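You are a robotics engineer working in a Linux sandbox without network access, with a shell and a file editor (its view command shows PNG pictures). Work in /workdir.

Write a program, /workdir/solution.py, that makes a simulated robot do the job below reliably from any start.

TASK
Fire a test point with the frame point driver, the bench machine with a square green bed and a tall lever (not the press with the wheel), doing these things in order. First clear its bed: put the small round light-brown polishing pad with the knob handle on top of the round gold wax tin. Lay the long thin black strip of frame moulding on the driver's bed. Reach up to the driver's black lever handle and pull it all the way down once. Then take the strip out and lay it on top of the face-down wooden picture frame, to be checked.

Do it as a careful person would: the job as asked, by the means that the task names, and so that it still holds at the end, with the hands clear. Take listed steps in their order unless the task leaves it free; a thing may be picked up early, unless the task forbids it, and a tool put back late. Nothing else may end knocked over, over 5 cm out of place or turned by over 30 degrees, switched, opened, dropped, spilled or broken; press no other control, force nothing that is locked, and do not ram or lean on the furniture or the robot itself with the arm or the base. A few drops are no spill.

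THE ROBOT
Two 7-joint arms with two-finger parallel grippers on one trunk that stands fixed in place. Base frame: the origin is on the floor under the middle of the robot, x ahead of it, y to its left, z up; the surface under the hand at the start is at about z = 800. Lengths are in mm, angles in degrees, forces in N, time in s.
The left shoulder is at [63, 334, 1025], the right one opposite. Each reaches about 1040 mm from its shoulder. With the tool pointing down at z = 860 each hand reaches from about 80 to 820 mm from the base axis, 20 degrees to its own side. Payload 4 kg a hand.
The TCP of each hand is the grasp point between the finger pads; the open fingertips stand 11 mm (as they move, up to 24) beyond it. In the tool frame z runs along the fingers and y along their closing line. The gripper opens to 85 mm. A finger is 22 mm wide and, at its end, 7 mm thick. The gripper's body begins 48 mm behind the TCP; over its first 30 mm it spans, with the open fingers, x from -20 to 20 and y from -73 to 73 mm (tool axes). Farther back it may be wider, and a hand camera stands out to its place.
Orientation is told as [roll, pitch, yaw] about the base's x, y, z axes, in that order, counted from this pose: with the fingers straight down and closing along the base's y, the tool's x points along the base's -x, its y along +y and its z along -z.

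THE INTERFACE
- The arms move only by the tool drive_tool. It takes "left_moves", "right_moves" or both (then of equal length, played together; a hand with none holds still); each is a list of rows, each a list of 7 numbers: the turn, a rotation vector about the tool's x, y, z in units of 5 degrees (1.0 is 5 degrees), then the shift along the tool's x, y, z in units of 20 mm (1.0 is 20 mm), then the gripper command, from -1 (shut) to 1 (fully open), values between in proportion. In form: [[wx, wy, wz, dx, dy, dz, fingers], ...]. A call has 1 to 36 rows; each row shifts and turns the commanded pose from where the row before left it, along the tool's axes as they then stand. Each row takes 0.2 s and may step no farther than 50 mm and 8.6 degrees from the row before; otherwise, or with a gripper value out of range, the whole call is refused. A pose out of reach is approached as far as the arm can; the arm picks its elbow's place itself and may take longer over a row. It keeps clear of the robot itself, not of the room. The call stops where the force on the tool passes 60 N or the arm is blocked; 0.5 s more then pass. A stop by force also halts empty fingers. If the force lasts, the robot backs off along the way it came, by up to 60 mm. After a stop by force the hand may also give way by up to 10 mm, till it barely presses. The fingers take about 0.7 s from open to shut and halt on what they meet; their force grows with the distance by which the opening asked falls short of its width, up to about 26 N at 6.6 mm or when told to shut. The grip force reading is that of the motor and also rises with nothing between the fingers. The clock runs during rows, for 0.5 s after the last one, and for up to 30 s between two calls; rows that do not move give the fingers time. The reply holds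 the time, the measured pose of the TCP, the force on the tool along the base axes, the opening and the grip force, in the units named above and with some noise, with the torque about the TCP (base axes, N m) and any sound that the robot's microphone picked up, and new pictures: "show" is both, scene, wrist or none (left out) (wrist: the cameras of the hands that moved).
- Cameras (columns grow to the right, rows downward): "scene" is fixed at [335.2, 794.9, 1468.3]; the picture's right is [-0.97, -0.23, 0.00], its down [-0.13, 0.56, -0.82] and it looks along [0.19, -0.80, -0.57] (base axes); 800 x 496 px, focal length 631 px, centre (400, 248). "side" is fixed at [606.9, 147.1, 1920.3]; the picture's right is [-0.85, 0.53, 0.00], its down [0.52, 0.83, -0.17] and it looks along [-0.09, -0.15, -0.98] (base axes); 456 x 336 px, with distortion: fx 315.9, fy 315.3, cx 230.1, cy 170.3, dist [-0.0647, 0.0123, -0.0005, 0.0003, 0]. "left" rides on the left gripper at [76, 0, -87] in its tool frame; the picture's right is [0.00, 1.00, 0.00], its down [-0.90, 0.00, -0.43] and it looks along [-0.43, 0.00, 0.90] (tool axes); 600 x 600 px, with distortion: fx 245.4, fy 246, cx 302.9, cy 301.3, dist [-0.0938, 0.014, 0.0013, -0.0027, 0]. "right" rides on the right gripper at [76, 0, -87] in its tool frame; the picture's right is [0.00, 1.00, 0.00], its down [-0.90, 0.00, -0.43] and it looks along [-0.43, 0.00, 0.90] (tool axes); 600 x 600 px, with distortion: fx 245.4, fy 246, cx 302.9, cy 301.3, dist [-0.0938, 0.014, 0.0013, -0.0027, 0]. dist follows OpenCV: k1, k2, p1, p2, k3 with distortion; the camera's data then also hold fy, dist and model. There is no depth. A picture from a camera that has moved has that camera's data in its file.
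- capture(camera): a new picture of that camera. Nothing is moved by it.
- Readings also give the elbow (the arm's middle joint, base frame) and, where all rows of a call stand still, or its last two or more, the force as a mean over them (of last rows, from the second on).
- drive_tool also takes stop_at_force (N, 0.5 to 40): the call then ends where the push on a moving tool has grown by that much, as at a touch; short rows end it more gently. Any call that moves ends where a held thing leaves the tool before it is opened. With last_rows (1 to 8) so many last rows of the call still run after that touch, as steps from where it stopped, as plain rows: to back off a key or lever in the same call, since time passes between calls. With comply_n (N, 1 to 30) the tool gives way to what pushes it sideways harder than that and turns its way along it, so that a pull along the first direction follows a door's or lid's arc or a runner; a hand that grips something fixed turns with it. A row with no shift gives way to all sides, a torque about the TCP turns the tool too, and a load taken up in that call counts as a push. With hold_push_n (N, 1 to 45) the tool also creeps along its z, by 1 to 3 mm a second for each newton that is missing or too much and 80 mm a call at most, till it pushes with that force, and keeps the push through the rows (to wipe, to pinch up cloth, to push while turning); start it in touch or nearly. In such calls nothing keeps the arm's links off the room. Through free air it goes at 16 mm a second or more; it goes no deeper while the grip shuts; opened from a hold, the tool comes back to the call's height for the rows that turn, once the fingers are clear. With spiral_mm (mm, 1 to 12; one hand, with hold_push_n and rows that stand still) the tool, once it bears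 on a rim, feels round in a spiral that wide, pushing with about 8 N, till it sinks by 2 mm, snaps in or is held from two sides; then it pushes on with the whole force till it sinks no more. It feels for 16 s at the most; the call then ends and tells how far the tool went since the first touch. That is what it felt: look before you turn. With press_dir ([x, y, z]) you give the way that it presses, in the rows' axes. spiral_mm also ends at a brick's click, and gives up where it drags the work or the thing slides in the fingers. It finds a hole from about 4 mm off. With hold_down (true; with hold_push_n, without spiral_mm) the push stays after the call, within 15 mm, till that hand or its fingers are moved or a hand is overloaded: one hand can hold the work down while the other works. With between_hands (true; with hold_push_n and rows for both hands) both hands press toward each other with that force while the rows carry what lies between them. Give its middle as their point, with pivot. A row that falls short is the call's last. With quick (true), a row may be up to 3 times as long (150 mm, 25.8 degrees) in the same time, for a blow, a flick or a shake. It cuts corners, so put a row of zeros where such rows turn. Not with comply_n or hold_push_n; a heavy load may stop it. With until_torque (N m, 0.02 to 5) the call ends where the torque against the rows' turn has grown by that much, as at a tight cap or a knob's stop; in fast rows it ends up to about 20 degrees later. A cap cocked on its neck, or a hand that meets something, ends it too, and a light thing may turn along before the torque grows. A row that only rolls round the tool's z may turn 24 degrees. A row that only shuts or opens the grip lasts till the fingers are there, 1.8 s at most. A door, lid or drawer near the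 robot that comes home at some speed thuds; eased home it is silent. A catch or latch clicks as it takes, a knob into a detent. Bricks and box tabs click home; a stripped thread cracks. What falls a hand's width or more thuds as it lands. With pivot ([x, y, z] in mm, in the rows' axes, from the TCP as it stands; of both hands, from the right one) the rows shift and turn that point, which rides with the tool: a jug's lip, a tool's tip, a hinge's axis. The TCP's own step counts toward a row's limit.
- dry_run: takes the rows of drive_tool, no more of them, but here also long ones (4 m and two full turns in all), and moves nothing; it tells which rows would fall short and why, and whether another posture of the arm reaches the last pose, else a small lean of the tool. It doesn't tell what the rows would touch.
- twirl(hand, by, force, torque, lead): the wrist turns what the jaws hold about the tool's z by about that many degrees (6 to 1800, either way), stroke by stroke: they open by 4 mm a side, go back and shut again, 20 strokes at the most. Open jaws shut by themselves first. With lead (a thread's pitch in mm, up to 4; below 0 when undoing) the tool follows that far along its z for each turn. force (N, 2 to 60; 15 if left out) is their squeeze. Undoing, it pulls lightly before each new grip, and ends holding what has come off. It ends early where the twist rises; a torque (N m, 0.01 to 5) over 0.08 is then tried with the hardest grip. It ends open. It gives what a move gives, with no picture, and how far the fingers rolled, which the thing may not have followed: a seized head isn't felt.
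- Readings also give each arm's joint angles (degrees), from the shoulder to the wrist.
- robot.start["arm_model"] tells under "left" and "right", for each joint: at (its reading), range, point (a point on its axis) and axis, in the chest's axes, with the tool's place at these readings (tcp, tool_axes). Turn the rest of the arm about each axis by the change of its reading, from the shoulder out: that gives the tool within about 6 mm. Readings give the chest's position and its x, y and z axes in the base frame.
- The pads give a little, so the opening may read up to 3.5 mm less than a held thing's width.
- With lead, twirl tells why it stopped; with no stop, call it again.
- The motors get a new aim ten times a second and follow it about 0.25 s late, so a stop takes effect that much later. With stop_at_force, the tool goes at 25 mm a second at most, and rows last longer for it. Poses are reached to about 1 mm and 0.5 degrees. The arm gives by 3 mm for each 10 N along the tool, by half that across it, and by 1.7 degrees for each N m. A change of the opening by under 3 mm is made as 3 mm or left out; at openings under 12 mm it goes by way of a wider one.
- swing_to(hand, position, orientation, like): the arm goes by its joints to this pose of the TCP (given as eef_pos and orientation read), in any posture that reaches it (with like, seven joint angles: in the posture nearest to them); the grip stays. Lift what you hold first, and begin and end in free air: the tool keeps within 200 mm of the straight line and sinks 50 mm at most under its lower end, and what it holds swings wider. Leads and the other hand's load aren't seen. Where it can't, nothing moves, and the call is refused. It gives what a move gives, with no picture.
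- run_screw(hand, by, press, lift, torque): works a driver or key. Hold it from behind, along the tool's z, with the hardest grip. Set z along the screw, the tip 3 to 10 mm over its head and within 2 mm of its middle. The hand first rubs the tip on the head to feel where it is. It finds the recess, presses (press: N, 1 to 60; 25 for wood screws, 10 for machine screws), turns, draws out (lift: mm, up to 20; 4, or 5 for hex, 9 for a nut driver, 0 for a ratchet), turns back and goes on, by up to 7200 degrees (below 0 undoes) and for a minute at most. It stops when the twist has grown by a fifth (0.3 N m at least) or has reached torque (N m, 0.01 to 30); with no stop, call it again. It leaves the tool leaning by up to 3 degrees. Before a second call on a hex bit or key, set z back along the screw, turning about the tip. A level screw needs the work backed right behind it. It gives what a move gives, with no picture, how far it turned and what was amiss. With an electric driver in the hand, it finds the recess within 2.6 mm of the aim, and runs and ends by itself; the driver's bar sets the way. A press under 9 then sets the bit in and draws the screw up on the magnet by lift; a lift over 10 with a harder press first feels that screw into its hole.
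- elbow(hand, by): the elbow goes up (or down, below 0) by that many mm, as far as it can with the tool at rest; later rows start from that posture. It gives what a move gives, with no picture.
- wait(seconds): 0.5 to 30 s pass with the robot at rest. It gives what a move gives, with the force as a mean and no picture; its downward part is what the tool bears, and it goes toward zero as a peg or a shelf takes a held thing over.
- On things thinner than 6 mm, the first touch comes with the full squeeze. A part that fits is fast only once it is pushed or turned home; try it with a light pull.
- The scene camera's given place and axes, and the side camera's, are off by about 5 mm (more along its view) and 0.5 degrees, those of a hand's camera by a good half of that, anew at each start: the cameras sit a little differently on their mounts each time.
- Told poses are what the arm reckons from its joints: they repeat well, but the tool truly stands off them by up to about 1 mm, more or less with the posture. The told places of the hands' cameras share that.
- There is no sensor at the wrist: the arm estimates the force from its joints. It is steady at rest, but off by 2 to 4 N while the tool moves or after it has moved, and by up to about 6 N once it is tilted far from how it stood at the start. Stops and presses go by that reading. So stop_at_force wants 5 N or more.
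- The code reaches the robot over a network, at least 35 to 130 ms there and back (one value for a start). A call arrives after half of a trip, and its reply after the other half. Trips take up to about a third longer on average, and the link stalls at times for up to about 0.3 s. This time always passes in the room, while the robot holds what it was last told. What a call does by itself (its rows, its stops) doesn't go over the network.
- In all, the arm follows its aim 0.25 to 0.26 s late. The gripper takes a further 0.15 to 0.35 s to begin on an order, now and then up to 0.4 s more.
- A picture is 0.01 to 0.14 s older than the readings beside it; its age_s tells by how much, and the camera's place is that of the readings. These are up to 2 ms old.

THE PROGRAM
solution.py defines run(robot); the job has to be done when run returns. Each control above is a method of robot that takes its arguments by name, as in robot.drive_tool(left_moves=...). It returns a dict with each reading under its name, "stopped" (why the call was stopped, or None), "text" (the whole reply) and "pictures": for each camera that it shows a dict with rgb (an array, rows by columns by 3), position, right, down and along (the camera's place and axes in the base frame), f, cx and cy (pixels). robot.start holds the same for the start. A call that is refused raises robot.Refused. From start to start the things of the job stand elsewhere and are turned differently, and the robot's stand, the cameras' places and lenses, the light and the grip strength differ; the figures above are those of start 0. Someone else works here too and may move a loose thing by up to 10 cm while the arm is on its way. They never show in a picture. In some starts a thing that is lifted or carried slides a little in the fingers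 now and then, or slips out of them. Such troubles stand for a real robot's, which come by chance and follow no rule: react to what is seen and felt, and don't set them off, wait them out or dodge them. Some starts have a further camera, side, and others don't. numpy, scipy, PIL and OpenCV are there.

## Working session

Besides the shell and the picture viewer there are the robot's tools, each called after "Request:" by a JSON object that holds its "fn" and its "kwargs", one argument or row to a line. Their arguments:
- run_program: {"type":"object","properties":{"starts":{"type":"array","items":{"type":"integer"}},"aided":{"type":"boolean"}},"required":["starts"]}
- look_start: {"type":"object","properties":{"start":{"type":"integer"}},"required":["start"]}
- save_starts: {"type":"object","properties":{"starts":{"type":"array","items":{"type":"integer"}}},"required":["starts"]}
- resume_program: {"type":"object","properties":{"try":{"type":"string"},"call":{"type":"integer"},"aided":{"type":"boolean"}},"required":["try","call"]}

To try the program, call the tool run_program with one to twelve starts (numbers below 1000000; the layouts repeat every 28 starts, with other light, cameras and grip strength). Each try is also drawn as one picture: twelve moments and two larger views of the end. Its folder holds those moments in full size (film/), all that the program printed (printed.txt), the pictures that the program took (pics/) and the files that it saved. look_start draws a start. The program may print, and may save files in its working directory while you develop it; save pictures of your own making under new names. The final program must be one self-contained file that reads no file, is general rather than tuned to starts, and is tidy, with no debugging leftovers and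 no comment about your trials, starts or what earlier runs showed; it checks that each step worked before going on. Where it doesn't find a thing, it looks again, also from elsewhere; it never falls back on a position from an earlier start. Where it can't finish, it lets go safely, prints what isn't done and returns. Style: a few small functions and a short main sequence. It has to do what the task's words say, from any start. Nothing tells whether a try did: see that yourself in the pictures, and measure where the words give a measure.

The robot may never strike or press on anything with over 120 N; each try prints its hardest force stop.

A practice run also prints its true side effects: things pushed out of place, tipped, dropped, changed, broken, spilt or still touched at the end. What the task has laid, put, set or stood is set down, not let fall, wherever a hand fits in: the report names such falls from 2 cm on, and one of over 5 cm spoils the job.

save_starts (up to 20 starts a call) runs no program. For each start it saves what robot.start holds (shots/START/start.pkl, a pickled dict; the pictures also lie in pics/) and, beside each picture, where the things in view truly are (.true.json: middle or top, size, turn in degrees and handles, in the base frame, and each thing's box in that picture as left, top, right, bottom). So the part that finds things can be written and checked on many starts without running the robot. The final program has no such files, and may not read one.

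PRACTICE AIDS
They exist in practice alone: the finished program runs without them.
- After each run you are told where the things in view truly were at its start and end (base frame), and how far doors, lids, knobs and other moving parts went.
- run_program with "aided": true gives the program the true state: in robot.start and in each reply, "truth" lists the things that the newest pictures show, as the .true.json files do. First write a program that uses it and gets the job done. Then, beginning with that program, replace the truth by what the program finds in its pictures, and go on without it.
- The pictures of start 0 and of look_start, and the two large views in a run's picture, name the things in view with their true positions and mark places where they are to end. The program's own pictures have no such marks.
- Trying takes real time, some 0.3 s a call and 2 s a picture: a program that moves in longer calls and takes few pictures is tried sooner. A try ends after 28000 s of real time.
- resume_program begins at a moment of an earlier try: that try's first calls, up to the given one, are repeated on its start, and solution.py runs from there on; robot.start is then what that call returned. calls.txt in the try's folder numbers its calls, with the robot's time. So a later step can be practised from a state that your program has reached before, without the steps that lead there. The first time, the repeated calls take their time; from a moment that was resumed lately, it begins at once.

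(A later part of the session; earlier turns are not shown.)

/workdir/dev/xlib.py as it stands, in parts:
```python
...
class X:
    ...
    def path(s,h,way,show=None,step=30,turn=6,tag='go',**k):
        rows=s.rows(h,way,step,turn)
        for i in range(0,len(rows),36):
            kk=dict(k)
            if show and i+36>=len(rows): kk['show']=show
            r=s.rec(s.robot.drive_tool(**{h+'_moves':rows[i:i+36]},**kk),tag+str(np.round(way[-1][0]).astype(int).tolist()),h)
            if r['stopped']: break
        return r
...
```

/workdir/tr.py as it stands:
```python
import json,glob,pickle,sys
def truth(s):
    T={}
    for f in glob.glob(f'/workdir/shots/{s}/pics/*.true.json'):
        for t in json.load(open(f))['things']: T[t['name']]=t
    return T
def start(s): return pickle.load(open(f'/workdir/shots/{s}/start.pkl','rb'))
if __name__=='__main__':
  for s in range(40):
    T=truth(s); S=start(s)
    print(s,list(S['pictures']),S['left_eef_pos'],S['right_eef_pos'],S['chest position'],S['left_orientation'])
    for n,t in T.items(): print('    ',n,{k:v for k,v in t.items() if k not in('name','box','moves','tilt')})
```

Request:
{"fn": "run_program", "kwargs": {
  "starts": [200,201,202,203,204,205,206,207,208,209,210,211]
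}}

```text
start 200: the program ran to its end; ended at 257 s after 112 calls; force stops 0; side effects: none; picture: runs/029_start200/film.png
truly, at the start (base frame, mm): polishing pad middle [460.0, -300.0, 847.0], turned 90.0 degrees; wax tin middle [830.0, -250.0, 808.0], turned 90.0 degrees; moulding offcut middle [648.0, 161.0, 808.0], turned 90.0 degrees; frame point driver bed top [519.0, -270.0, 822.0], turned -90.0 degrees; frame point driver lever middle [575.0, -270.0, 1050.0], turned to -0.0 degrees (shut 0.0, open 62.0); face-down frame middle [450.0, 0.0, 808.0], turned -88.0 degrees; bag sealer arm middle [524.0, 538.0, 959.0], turned to -0.0 degrees (shut 0.0, open 28.0); bag sealer power switch middle [450.0, 492.0, 870.0], turned to -7.0 degrees (shut -7.0, open 7.0); warped book middle [470.0, 280.0, 815.0], turned -90.0 degrees; bag sealer middle [530.0, 580.0, 847.0], turned -90.0 degrees; warped book middle [690.0, 280.0, 815.0], turned -86.0 degrees
truly, at the end (base frame, mm): polishing pad middle [832.0, -249.0, 838.0], turned 180.0 degrees; wax tin middle [830.0, -250.0, 808.0], turned 90.0 degrees; moulding offcut middle [449.0, 1.0, 824.0], turned -36.0 degrees; frame point driver bed top [519.0, -270.0, 822.0], turned -90.0 degrees; frame point driver lever middle [575.0, -270.0, 1050.0], turned to -0.0 degrees (shut 0.0, open 62.0); face-down frame middle [450.0, 0.0, 808.0], turned -88.0 degrees
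truly, parts that move: frame point driver lever turns from 0 (shut) to 62 (open) degrees: -0 at the start, -0 to 62 on the way, -0 at the end; bag sealer arm turns from 0 (shut) to 28 (open) degrees: -0 at the start, -0 to -0 on the way, -0 at the end; bag sealer power switch turns from -7 (shut) to 7 (open) degrees: -7 at the start, -7 to -7 on the way, -7 at the end; frame point driver ram slides from 0 (shut) to 30 (open) mm: -0 at the start, -0 to 14.3 on the way, -0 at the end; book press wheel turns from 0 (shut) to 1800 (open) degrees: 0 at the start, 0 to 0 on the way, 0 at the end; book press platen slides from 0 (shut) to 60 (open) mm: -0 at the start, -0 to -0 on the way, -0 at the end
Done: the point is fired, the pad is on the tin and the strip lies on the frame.

start 201: the program ran to its end; ended at 292 s after 112 calls; force stops 0; side effects: none; picture: runs/029_start201/film.png
truly, at the start (base frame, mm): polishing pad middle [510.0, -300.0, 847.0], turned 90.0 degrees; wax tin middle [880.0, -250.0, 808.0], turned 90.0 degrees; moulding offcut middle [698.0, 161.0, 808.0], turned 90.0 degrees; frame point driver bed top [569.0, -270.0, 822.0], turned -90.0 degrees; frame point driver lever middle [625.0, -270.0, 1050.0], turned to -0.0 degrees (shut 0.0, open 62.0); face-down frame middle [500.0, 0.0, 808.0], turned -88.0 degrees; bag sealer power switch middle [500.0, 492.0, 870.0], turned to -7.0 degrees (shut -7.0, open 7.0); bag sealer arm middle [574.0, 538.0, 959.0], turned to -0.0 degrees (shut 0.0, open 28.0); warped book middle [520.0, 280.0, 815.0], turned -90.0 degrees; bag sealer middle [580.0, 580.0, 847.0], turned -90.0 degrees
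truly, at the end (base frame, mm): polishing pad middle [882.0, -248.0, 838.0], turned 94.0 degrees; wax tin middle [880.0, -250.0, 808.0], turned 90.0 degrees; moulding offcut middle [503.0, 0.0, 824.0], turned -34.0 degrees; frame point driver bed top [569.0, -270.0, 822.0], turned -90.0 degrees; frame point driver lever middle [625.0, -270.0, 1050.0], turned to -0.0 degrees (shut 0.0, open 62.0); face-down frame middle [500.0, 0.0, 808.0], turned -88.0 degrees
truly, parts that move: frame point driver lever turns from 0 (shut) to 62 (open) degrees: -0 at the start, -0 to 62 on the way, -0 at the end; bag sealer power switch turns from -7 (shut) to 7 (open) degrees: -7 at the start, -7 to -7 on the way, -7 at the end; bag sealer arm turns from 0 (shut) to 28 (open) degrees: -0 at the start, -0 to -0 on the way, -0 at the end; frame point driver ram slides from 0 (shut) to 30 (open) mm: -0 at the start, -0 to 14.3 on the way, -0 at the end; book press wheel turns from 0 (shut) to 1800 (open) degrees: 0 at the start, 0 to 0 on the way, 0 at the end; book press platen slides from 0 (shut) to 60 (open) mm: -0 at the start, -0 to -0 on the way, -0 at the end
Done: the point is fired, the pad is on the tin and the strip lies on the frame.

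start 202: the program ran to its end; ended at 261 s after 111 calls; force stops 0; side effects: none; picture: runs/029_start202/film.png
truly, at the start (base frame, mm): polishing pad middle [410.0, -200.0, 847.0], turned 90.0 degrees; wax tin middle [780.0, -150.0, 808.0], turned 90.0 degrees; moulding offcut middle [598.0, 261.0, 808.0], turned 90.0 degrees; frame point driver bed top [469.0, -170.0, 822.0], turned -90.0 degrees; frame point driver lever middle [525.0, -170.0, 1050.0], turned to -0.0 degrees (shut 0.0, open 62.0); face-down frame middle [400.0, 100.0, 808.0], turned -88.0 degrees; frame point driver ram middle [532.0, -170.0, 863.0], slid to -0.0 (shut 0.0, open 30.0)
truly, at the end (base frame, mm): polishing pad middle [785.0, -149.0, 838.0], turned 95.0 degrees; wax tin middle [780.0, -150.0, 808.0], turned 90.0 degrees; moulding offcut middle [396.0, 102.0, 824.0], turned -32.0 degrees; frame point driver bed top [469.0, -170.0, 822.0], turned -90.0 degrees; frame point driver lever middle [525.0, -170.0, 1050.0], turned to -0.0 degrees (shut 0.0, open 62.0); face-down frame middle [400.0, 100.0, 808.0], turned -88.0 degrees; book press wheel middle [460.0, -557.0, 1024.0], turned to 0.0 degrees (shut 0.0, open 1800.0)
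truly, parts that move: frame point driver lever turns from 0 (shut) to 62 (open) degrees: -0 at the start, -0 to 62 on the way, -0 at the end; frame point driver ram slides from 0 (shut) to 30 (open) mm: -0 at the start, -0 to 14.3 on the way, -0 at the end; book press wheel turns from 0 (shut) to 1800 (open) degrees: 0 at the start, 0 to 0 on the way, 0 at the end; book press platen slides from 0 (shut) to 60 (open) mm: -0 at the start, -0 to -0 on the way, -0 at the end; bag sealer arm turns from 0 (shut) to 28 (open) degrees: -0 at the start, -0 to -0 on the way, -0 at the end; bag sealer power switch turns from -7 (shut) to 7 (open) degrees: -7 at the start, -7 to -7 on the way, -7 at the end
Done: the point is fired, the pad is on the tin and the strip lies on the frame.

start 203: the program ran to its end; ended at 258 s after 112 calls; force stops 0; side effects: none; picture: runs/029_start203/film.png
truly, at the start (base frame, mm): polishing pad middle [410.0, -250.0, 847.0], turned 90.0 degrees; wax tin middle [780.0, -200.0, 808.0], turned 90.0 degrees; moulding offcut middle [598.0, 211.0, 808.0], turned 90.0 degrees; frame point driver bed top [469.0, -220.0, 822.0], turned -90.0 degrees; frame point driver lever middle [525.0, -220.0, 1050.0], turned to -0.0 degrees (shut 0.0, open 62.0); face-down frame middle [400.0, 50.0, 808.0], turned -88.0 degrees
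truly, at the end (base frame, mm): polishing pad middle [781.0, -200.0, 838.0], turned 112.0 degrees; wax tin middle [780.0, -200.0, 808.0], turned 90.0 degrees; moulding offcut middle [396.0, 47.0, 824.0], turned -32.0 degrees; frame point driver bed top [469.0, -220.0, 822.0], turned -90.0 degrees; frame point driver lever middle [525.0, -220.0, 1050.0], turned to -0.0 degrees (shut 0.0, open 62.0); face-down frame middle [400.0, 50.0, 808.0], turned -88.0 degrees
truly, parts that move: frame point driver lever turns from 0 (shut) to 62 (open) degrees: -0 at the start, -0 to 62 on the way, -0 at the end; bag sealer arm turns from 0 (shut) to 28 (open) degrees: -0 at the start, -0 to -0 on the way, -0 at the end; frame point driver ram slides from 0 (shut) to 30 (open) mm: -0 at the start, -0 to 14.3 on the way, -0 at the end; book press wheel turns from 0 (shut) to 1800 (open) degrees: 0 at the start, 0 to 0 on the way, 0 at the end; book press platen slides from 0 (shut) to 60 (open) mm: -0 at the start, -0 to -0 on the way, -0 at the end; bag sealer power switch turns from -7 (shut) to 7 (open) degrees: -7 at the start, -7 to -7 on the way, -7 at the end
Done: the point is fired, the pad is on the tin and the strip lies on the frame.

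start 204: the program ran to its end; ended at 284 s after 121 calls; force stops 0; side effects: none; picture: runs/029_start204/film.png
truly, at the start (base frame, mm): polishing pad middle [360.0, -250.0, 847.0], turned 90.0 degrees; wax tin middle [730.0, -200.0, 808.0], turned 90.0 degrees; moulding offcut middle [548.0, 211.0, 808.0], turned 90.0 degrees; frame point driver bed top [419.0, -220.0, 822.0], turned -90.0 degrees; frame point driver lever middle [475.0, -220.0, 1050.0], turned to -0.0 degrees (shut 0.0, open 62.0); face-down frame middle [350.0, 50.0, 808.0], turned -88.0 degrees; frame point driver ram middle [482.0, -220.0, 863.0], slid to -0.0 (shut 0.0, open 30.0)
truly, at the end (base frame, mm): polishing pad middle [731.0, -200.0, 838.0], turned 95.0 degrees; wax tin middle [730.0, -200.0, 808.0], turned 90.0 degrees; moulding offcut middle [347.0, 47.0, 824.0], turned -36.0 degrees; frame point driver bed top [419.0, -220.0, 822.0], turned -90.0 degrees; frame point driver lever middle [475.0, -220.0, 1050.0], turned to -0.0 degrees (shut 0.0, open 62.0); face-down frame middle [350.0, 50.0, 808.0], turned -88.0 degrees; book press wheel middle [410.0, -607.0, 1024.0], turned to 0.0 degrees (shut 0.0, open 1800.0); frame point driver ram middle [482.0, -220.0, 863.0], slid to -0.0 (shut 0.0, open 30.0)
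truly, parts that move: frame point driver lever turns from 0 (shut) to 62 (open) degrees: -0 at the start, -0 to 62 on the way, -0 at the end; frame point driver ram slides from 0 (shut) to 30 (open) mm: -0 at the start, -0 to 14.3 on the way, -0 at the end; bag sealer arm turns from 0 (shut) to 28 (open) degrees: -0 at the start, -0 to -0 on the way, -0 at the end; book press wheel turns from 0 (shut) to 1800 (open) degrees: 0 at the start, 0 to 0 on the way, 0 at the end; book press platen slides from 0 (shut) to 60 (open) mm: -0 at the start, -0 to -0 on the way, -0 at the end; bag sealer power switch turns from -7 (shut) to 7 (open) degrees: -7 at the start, -7 to -7 on the way, -7 at the end
clear bed: the polishing pad has moved
Done: the point is fired, the pad is on the tin and the strip lies on the frame.

start 205: the program ran to its end; ended at 338 s after 136 calls; force stops 0; side effects: none; picture: runs/029_start205/film.png
truly, at the start (base frame, mm): polishing pad middle [410.0, -250.0, 847.0], turned 90.0 degrees; wax tin middle [780.0, -200.0, 808.0], turned 90.0 degrees; moulding offcut middle [598.0, 211.0, 808.0], turned 90.0 degrees; frame point driver bed top [469.0, -220.0, 822.0], turned -90.0 degrees; frame point driver lever middle [525.0, -220.0, 1050.0], turned to -0.0 degrees (shut 0.0, open 62.0); face-down frame middle [400.0, 50.0, 808.0], turned -88.0 degrees
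truly, at the end (base frame, mm): polishing pad middle [785.0, -196.0, 838.0], turned 120.0 degrees; wax tin middle [780.0, -200.0, 808.0], turned 90.0 degrees; moulding offcut middle [395.0, 52.0, 824.0], turned -36.0 degrees; frame point driver bed top [469.0, -220.0, 822.0], turned -90.0 degrees; frame point driver lever middle [525.0, -220.0, 1050.0], turned to -0.0 degrees (shut 0.0, open 62.0); face-down frame middle [400.0, 50.0, 808.0], turned -88.0 degrees
truly, parts that move: frame point driver lever turns from 0 (shut) to 62 (open) degrees: -0 at the start, -0 to 62 on the way, -0 at the end; bag sealer arm turns from 0 (shut) to 28 (open) degrees: -0 at the start, -0 to -0 on the way, -0 at the end; frame point driver ram slides from 0 (shut) to 30 (open) mm: -0 at the start, -0 to 14.3 on the way, -0 at the end; book press wheel turns from 0 (shut) to 1800 (open) degrees: 0 at the start, 0 to 0 on the way, 0 at the end; book press platen slides from 0 (shut) to 60 (open) mm: -0 at the start, -0 to -0 on the way, -0 at the end; bag sealer power switch turns from -7 (shut) to 7 (open) degrees: -7 at the start, -7 to -7 on the way, -7 at the end
load strip: the strip has moved
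unload strip: the strip slipped out of the fingers
Done: the point is fired, the pad is on the tin and the strip lies on the frame.

start 206: the program ran to its end; ended at 294 s after 129 calls; force stops 0; side effects: none; picture: runs/029_start206/film.png
truly, at the start (base frame, mm): polishing pad middle [410.0, -250.0, 847.0], turned 90.0 degrees; wax tin middle [780.0, -200.0, 808.0], turned 90.0 degrees; moulding offcut middle [598.0, 211.0, 808.0], turned 90.0 degrees; frame point driver bed top [469.0, -220.0, 822.0], turned -90.0 degrees; frame point driver lever middle [525.0, -220.0, 1050.0], turned to -0.0 degrees (shut 0.0, open 62.0); face-down frame middle [400.0, 50.0, 808.0], turned -88.0 degrees; warped book middle [420.0, 330.0, 815.0], turned -90.0 degrees; bag sealer arm middle [474.0, 588.0, 959.0], turned to -0.0 degrees (shut 0.0, open 28.0); bag sealer power switch middle [400.0, 542.0, 870.0], turned to -7.0 degrees (shut -7.0, open 7.0); warped book middle [640.0, 330.0, 815.0], turned -86.0 degrees; bag sealer middle [480.0, 630.0, 847.0], turned -90.0 degrees
truly, at the end (base frame, mm): polishing pad middle [788.0, -201.0, 838.0], turned 119.0 degrees; wax tin middle [780.0, -200.0, 808.0], turned 90.0 degrees; moulding offcut middle [399.0, 51.0, 824.0], turned -31.0 degrees; frame point driver bed top [469.0, -220.0, 822.0], turned -90.0 degrees; frame point driver lever middle [525.0, -220.0, 1050.0], turned to -0.0 degrees (shut 0.0, open 62.0); face-down frame middle [400.0, 50.0, 808.0], turned -88.0 degrees
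truly, parts that move: frame point driver lever turns from 0 (shut) to 62 (open) degrees: -0 at the start, -0 to 62 on the way, -0 at the end; bag sealer arm turns from 0 (shut) to 28 (open) degrees: -0 at the start, -0 to -0 on the way, -0 at the end; bag sealer power switch turns from -7 (shut) to 7 (open) degrees: -7 at the start, -7 to -7 on the way, -7 at the end; frame point driver ram slides from 0 (shut) to 30 (open) mm: -0 at the start, -0 to 14.3 on the way, -0 at the end; book press wheel turns from 0 (shut) to 1800 (open) degrees: 0 at the start, 0 to 0 on the way, 0 at the end; book press platen slides from 0 (shut) to 60 (open) mm: -0 at the start, -0 to -0 on the way, -0 at the end
load strip: the strip slipped out of the fingers
Done: the point is fired, the pad is on the tin and the strip lies on the frame.

start 207: the program ran to its end; ended at 257 s after 112 calls; force stops 0; side effects: none; picture: runs/029_start207/film.png
truly, at the start (base frame, mm): polishing pad middle [410.0, -250.0, 847.0], turned 90.0 degrees; wax tin middle [780.0, -200.0, 808.0], turned 90.0 degrees; moulding offcut middle [598.0, 211.0, 808.0], turned 90.0 degrees; frame point driver bed top [469.0, -220.0, 822.0], turned -90.0 degrees; frame point driver lever middle [525.0, -220.0, 1050.0], turned to -0.0 degrees (shut 0.0, open 62.0); face-down frame middle [400.0, 50.0, 808.0], turned -88.0 degrees
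truly, at the end (base frame, mm): polishing pad middle [781.0, -201.0, 838.0], turned 118.0 degrees; wax tin middle [780.0, -200.0, 808.0], turned 90.0 degrees; moulding offcut middle [400.0, 49.0, 824.0], turned -34.0 degrees; frame point driver bed top [469.0, -220.0, 822.0], turned -90.0 degrees; frame point driver lever middle [525.0, -220.0, 1050.0], turned to -0.0 degrees (shut 0.0, open 62.0); face-down frame middle [400.0, 50.0, 808.0], turned -88.0 degrees
truly, parts that move: frame point driver lever turns from 0 (shut) to 62 (open) degrees: -0 at the start, -0 to 62 on the way, -0 at the end; bag sealer arm turns from 0 (shut) to 28 (open) degrees: -0 at the start, -0 to -0 on the way, -0 at the end; frame point driver ram slides from 0 (shut) to 30 (open) mm: -0 at the start, -0 to 14.3 on the way, -0 at the end; book press wheel turns from 0 (shut) to 1800 (open) degrees: 0 at the start, 0 to 0 on the way, 0 at the end; book press platen slides from 0 (shut) to 60 (open) mm: -0 at the start, -0 to -0 on the way, -0 at the end; bag sealer power switch turns from -7 (shut) to 7 (open) degrees: -7 at the start, -7 to -7 on the way, -7 at the end
Done: the point is fired, the pad is on the tin and the strip lies on the frame.

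start 208: the program ran to its end; ended at 253 s after 111 calls; force stops 0; side effects: none; picture: runs/029_start208/film.png
truly, at the start (base frame, mm): polishing pad middle [360.0, -250.0, 847.0], turned 90.0 degrees; wax tin middle [730.0, -200.0, 808.0], turned 90.0 degrees; moulding offcut middle [548.0, 211.0, 808.0], turned 90.0 degrees; frame point driver bed top [419.0, -220.0, 822.0], turned -90.0 degrees; frame point driver lever middle [475.0, -220.0, 1050.0], turned to -0.0 degrees (shut 0.0, open 62.0); face-down frame middle [350.0, 50.0, 808.0], turned -88.0 degrees; bag sealer arm middle [424.0, 588.0, 959.0], turned to -0.0 degrees (shut 0.0, open 28.0); warped book middle [370.0, 330.0, 815.0], turned -90.0 degrees; bag sealer power switch middle [350.0, 542.0, 870.0], turned to -7.0 degrees (shut -7.0, open 7.0); warped book middle [590.0, 330.0, 815.0], turned -86.0 degrees; bag sealer middle [430.0, 630.0, 847.0], turned -90.0 degrees; frame point driver ram middle [482.0, -220.0, 863.0], slid to -0.0 (shut 0.0, open 30.0)
truly, at the end (base frame, mm): polishing pad middle [732.0, -199.0, 838.0], turned 82.0 degrees; wax tin middle [730.0, -200.0, 808.0], turned 90.0 degrees; moulding offcut middle [349.0, 52.0, 824.0], turned -35.0 degrees; frame point driver bed top [419.0, -220.0, 822.0], turned -90.0 degrees; frame point driver lever middle [475.0, -220.0, 1050.0], turned to -0.0 degrees (shut 0.0, open 62.0); face-down frame middle [350.0, 50.0, 808.0], turned -88.0 degrees; book press wheel middle [410.0, -607.0, 1024.0], turned to 0.0 degrees (shut 0.0, open 1800.0); frame point driver ram middle [482.0, -220.0, 863.0], slid to -0.0 (shut 0.0, open 30.0)
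truly, parts that move: frame point driver lever turns from 0 (shut) to 62 (open) degrees: -0 at the start, -0 to 62 on the way, -0 at the end; bag sealer arm turns from 0 (shut) to 28 (open) degrees: -0 at the start, -0 to -0 on the way, -0 at the end; bag sealer power switch turns from -7 (shut) to 7 (open) degrees: -7 at the start, -7 to -7 on the way, -7 at the end; frame point driver ram slides from 0 (shut) to 30 (open) mm: -0 at the start, -0 to 14.3 on the way, -0 at the end; book press wheel turns from 0 (shut) to 1800 (open) degrees: 0 at the start, 0 to 0 on the way, 0 at the end; book press platen slides from 0 (shut) to 60 (open) mm: -0 at the start, -0 to -0 on the way, -0 at the end
Done: the point is fired, the pad is on the tin and the strip lies on the frame.

start 209: the program ran to its end; ended at 285 s after 128 calls; force stops 0; side effects: none; picture: runs/029_start209/film.png
truly, at the start (base frame, mm): polishing pad middle [360.0, -250.0, 847.0], turned 90.0 degrees; wax tin middle [730.0, -200.0, 808.0], turned 90.0 degrees; moulding offcut middle [548.0, 211.0, 808.0], turned 90.0 degrees; frame point driver bed top [419.0, -220.0, 822.0], turned -90.0 degrees; frame point driver lever middle [475.0, -220.0, 1050.0], turned to -0.0 degrees (shut 0.0, open 62.0); face-down frame middle [350.0, 50.0, 808.0], turned -88.0 degrees; frame point driver ram middle [482.0, -220.0, 863.0], slid to -0.0 (shut 0.0, open 30.0)
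truly, at the end (base frame, mm): polishing pad middle [735.0, -199.0, 838.0], turned 101.0 degrees; wax tin middle [730.0, -200.0, 808.0], turned 90.0 degrees; moulding offcut middle [351.0, 52.0, 824.0], turned -36.0 degrees; frame point driver bed top [419.0, -220.0, 822.0], turned -90.0 degrees; frame point driver lever middle [475.0, -220.0, 1050.0], turned to -0.0 degrees (shut 0.0, open 62.0); face-down frame middle [350.0, 50.0, 808.0], turned -88.0 degrees; book press wheel middle [410.0, -607.0, 1024.0], turned to 0.0 degrees (shut 0.0, open 1800.0); frame point driver ram middle [482.0, -220.0, 863.0], slid to -0.0 (shut 0.0, open 30.0)
truly, parts that move: frame point driver lever turns from 0 (shut) to 62 (open) degrees: -0 at the start, -0 to 62 on the way, -0 at the end; frame point driver ram slides from 0 (shut) to 30 (open) mm: -0 at the start, -0 to 14.3 on the way, -0 at the end; bag sealer arm turns from 0 (shut) to 28 (open) degrees: -0 at the start, -0 to -0 on the way, -0 at the end; book press wheel turns from 0 (shut) to 1800 (open) degrees: 0 at the start, 0 to 0 on the way, 0 at the end; book press platen slides from 0 (shut) to 60 (open) mm: -0 at the start, -0 to -0 on the way, -0 at the end; bag sealer power switch turns from -7 (shut) to 7 (open) degrees: -7 at the start, -7 to -7 on the way, -7 at the end
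load strip: the strip slipped out of the fingers
Done: the point is fired, the pad is on the tin and the strip lies on the frame.

start 210: the program ran to its end; ended at 309 s after 113 calls; force stops 0; side effects: none; picture: runs/029_start210/film.png
truly, at the start (base frame, mm): polishing pad middle [510.0, -300.0, 847.0], turned 90.0 degrees; wax tin middle [880.0, -250.0, 808.0], turned 90.0 degrees; moulding offcut middle [698.0, 161.0, 808.0], turned 90.0 degrees; frame point driver bed top [569.0, -270.0, 822.0], turned -90.0 degrees; frame point driver lever middle [625.0, -270.0, 1050.0], turned to -0.0 degrees (shut 0.0, open 62.0); face-down frame middle [500.0, 0.0, 808.0], turned -88.0 degrees
truly, at the end (base frame, mm): polishing pad middle [879.0, -249.0, 838.0], turned 97.0 degrees; wax tin middle [880.0, -250.0, 808.0], turned 90.0 degrees; moulding offcut middle [499.0, 1.0, 824.0], turned -34.0 degrees; frame point driver bed top [569.0, -270.0, 822.0], turned -90.0 degrees; frame point driver lever middle [625.0, -270.0, 1050.0], turned to -0.0 degrees (shut 0.0, open 62.0); face-down frame middle [500.0, 0.0, 808.0], turned -88.0 degrees
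truly, parts that move: frame point driver lever turns from 0 (shut) to 62 (open) degrees: -0 at the start, -0 to 62 on the way, -0 at the end; bag sealer arm turns from 0 (shut) to 28 (open) degrees: -0 at the start, -0 to -0 on the way, -0 at the end; bag sealer power switch turns from -7 (shut) to 7 (open) degrees: -7 at the start, -7 to -7 on the way, -7 at the end; frame point driver ram slides from 0 (shut) to 30 (open) mm: -0 at the start, -0 to 14.3 on the way, -0 at the end; book press wheel turns from 0 (shut) to 1800 (open) degrees: 0 at the start, 0 to 0 on the way, 0 at the end; book press platen slides from 0 (shut) to 60 (open) mm: -0 at the start, -0 to -0 on the way, -0 at the end
Done: the point is fired, the pad is on the tin and the strip lies on the frame.

start 211: the program ran to its end; ended at 264 s after 113 calls; force stops 0; side effects: none; picture: runs/029_start211/film.png
truly, at the start (base frame, mm): polishing pad middle [510.0, -350.0, 847.0], turned 90.0 degrees; wax tin middle [880.0, -300.0, 808.0], turned 90.0 degrees; moulding offcut middle [698.0, 111.0, 808.0], turned 90.0 degrees; frame point driver bed top [569.0, -320.0, 822.0], turned -90.0 degrees; frame point driver lever middle [625.0, -320.0, 1050.0], turned to -0.0 degrees (shut 0.0, open 62.0); face-down frame middle [500.0, -50.0, 808.0], turned -88.0 degrees; bag sealer arm middle [574.0, 488.0, 959.0], turned to -0.0 degrees (shut 0.0, open 28.0); bag sealer power switch middle [500.0, 442.0, 870.0], turned to -7.0 degrees (shut -7.0, open 7.0); warped book middle [520.0, 230.0, 815.0], turned -90.0 degrees; bag sealer middle [580.0, 530.0, 847.0], turned -90.0 degrees
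truly, at the end (base frame, mm): polishing pad middle [878.0, -303.0, 838.0], turned 135.0 degrees; wax tin middle [880.0, -300.0, 808.0], turned 90.0 degrees; moulding offcut middle [500.0, -51.0, 824.0], turned -35.0 degrees; frame point driver bed top [569.0, -320.0, 822.0], turned -90.0 degrees; frame point driver lever middle [625.0, -320.0, 1050.0], turned to -0.0 degrees (shut 0.0, open 62.0); face-down frame middle [500.0, -50.0, 808.0], turned -88.0 degrees
truly, parts that move: frame point driver lever turns from 0 (shut) to 62 (open) degrees: -0 at the start, -0 to 62 on the way, -0 at the end; bag sealer arm turns from 0 (shut) to 28 (open) degrees: -0 at the start, -0 to -0 on the way, -0 at the end; bag sealer power switch turns from -7 (shut) to 7 (open) degrees: -7 at the start, -7 to -7 on the way, -7 at the end; frame point driver ram slides from 0 (shut) to 30 (open) mm: -0 at the start, -0 to 14.3 on the way, -0 at the end; book press wheel turns from 0 (shut) to 1800 (open) degrees: 0 at the start, 0 to 0 on the way, 0 at the end; book press platen slides from 0 (shut) to 60 (open) mm: -0 at the start, -0 to -0 on the way, -0 at the end
Done: the point is fired, the pad is on the tin and the strip lies on the frame.
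```

View /workdir/runs/029_start206/film.png

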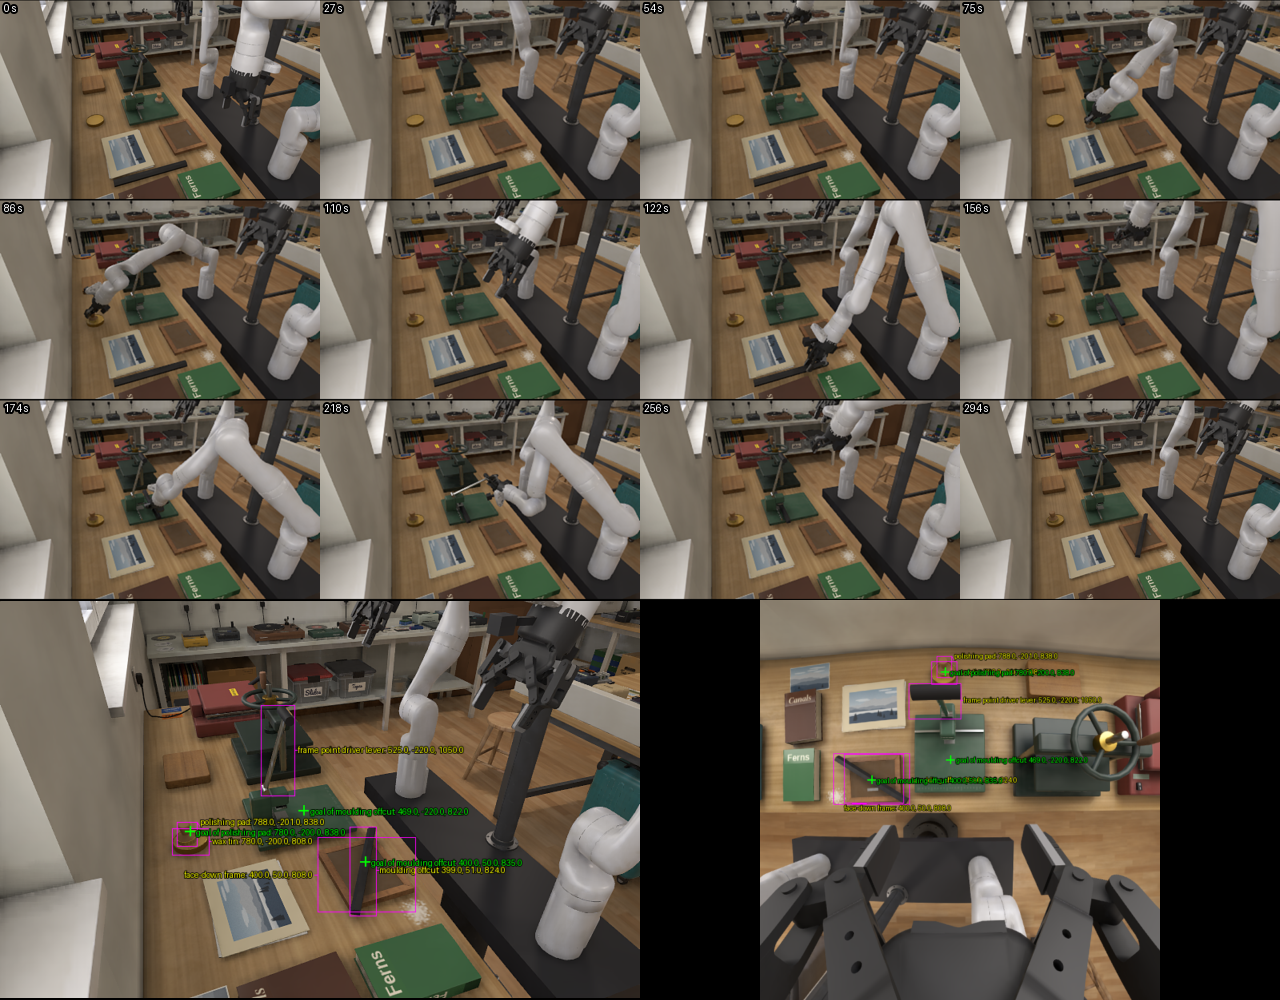

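```bash
cd /workdir && cp solution.py /workdir/src/solution_029.py.bak && ls runs/029_start206 runs/029_start206/film | head -30
```

```text
runs/029_start206:
calls.txt
film
film.png
pics
printed.txt
solution.py

runs/029_start206/film:
00_0s.png
01_27s.png
02_54s.png
03_75s.png
04_86s.png
05_110s.png
06_122s.png
07_156s.png
08_174s.png
09_218s.png
10_256s.png
11_294s.png
```

```bash
cd /workdir && python3 - <<'E'
import sys; sys.path.insert(0,'.')
from tr import truth
T=truth(0)
for k in T:
    if any(w in k for w in ('driver','moulding','face-down','wax','polishing')): print({a:b for a,b in T[k].items() if a!='box'})
E
cat runs/029_start206/printed.txt
```

```text
{'name': 'polishing pad', 'centre': [460.0, -150.0, 847.0], 'size': [50.0, 50.0, 50.0], 'yaw': 90.0, 'tilt': 0, 'foot_top_z': [822.0, 872.0]}
{'name': 'wax tin', 'centre': [830.0, -100.0, 808.0], 'size': [90.0, 90.0, 16.0], 'yaw': 90.0, 'tilt': 0, 'foot_top_z': [800.0, 816.0]}
{'name': 'moulding offcut', 'centre': [648.0, 311.0, 808.0], 'size': [22.0, 297.0, 16.0], 'yaw': 90.0, 'tilt': 0, 'foot_top_z': [800.0, 816.0]}
{'name': 'frame point driver bed', 'top': [519.0, -120.0, 822.0], 'size': [240.0, 168.0], 'yaw': -90.0}
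{'name': 'frame point driver lever', 'centre': [575.0, -120.0, 1050.0], 'handles': [[555.0, -120.0, 1111.0]], 'moves': 'turns', 'axis': [0.0, -1.0, 0.0], 'pivot': [620.0, -120.0, 911.0], 'now': -0.0, 'shut_open': [0.0, 62.0]}
{'name': 'face-down frame', 'centre': [450.0, 150.0, 808.0], 'size': [200.0, 160.0, 16.0], 'yaw': -88.0, 'tilt': 0, 'foot_top_z': [800.0, 816.0]}
load strip: the strip slipped out of the fingers
Done: the point is fired, the pad is on the tin and the strip lies on the frame.
```

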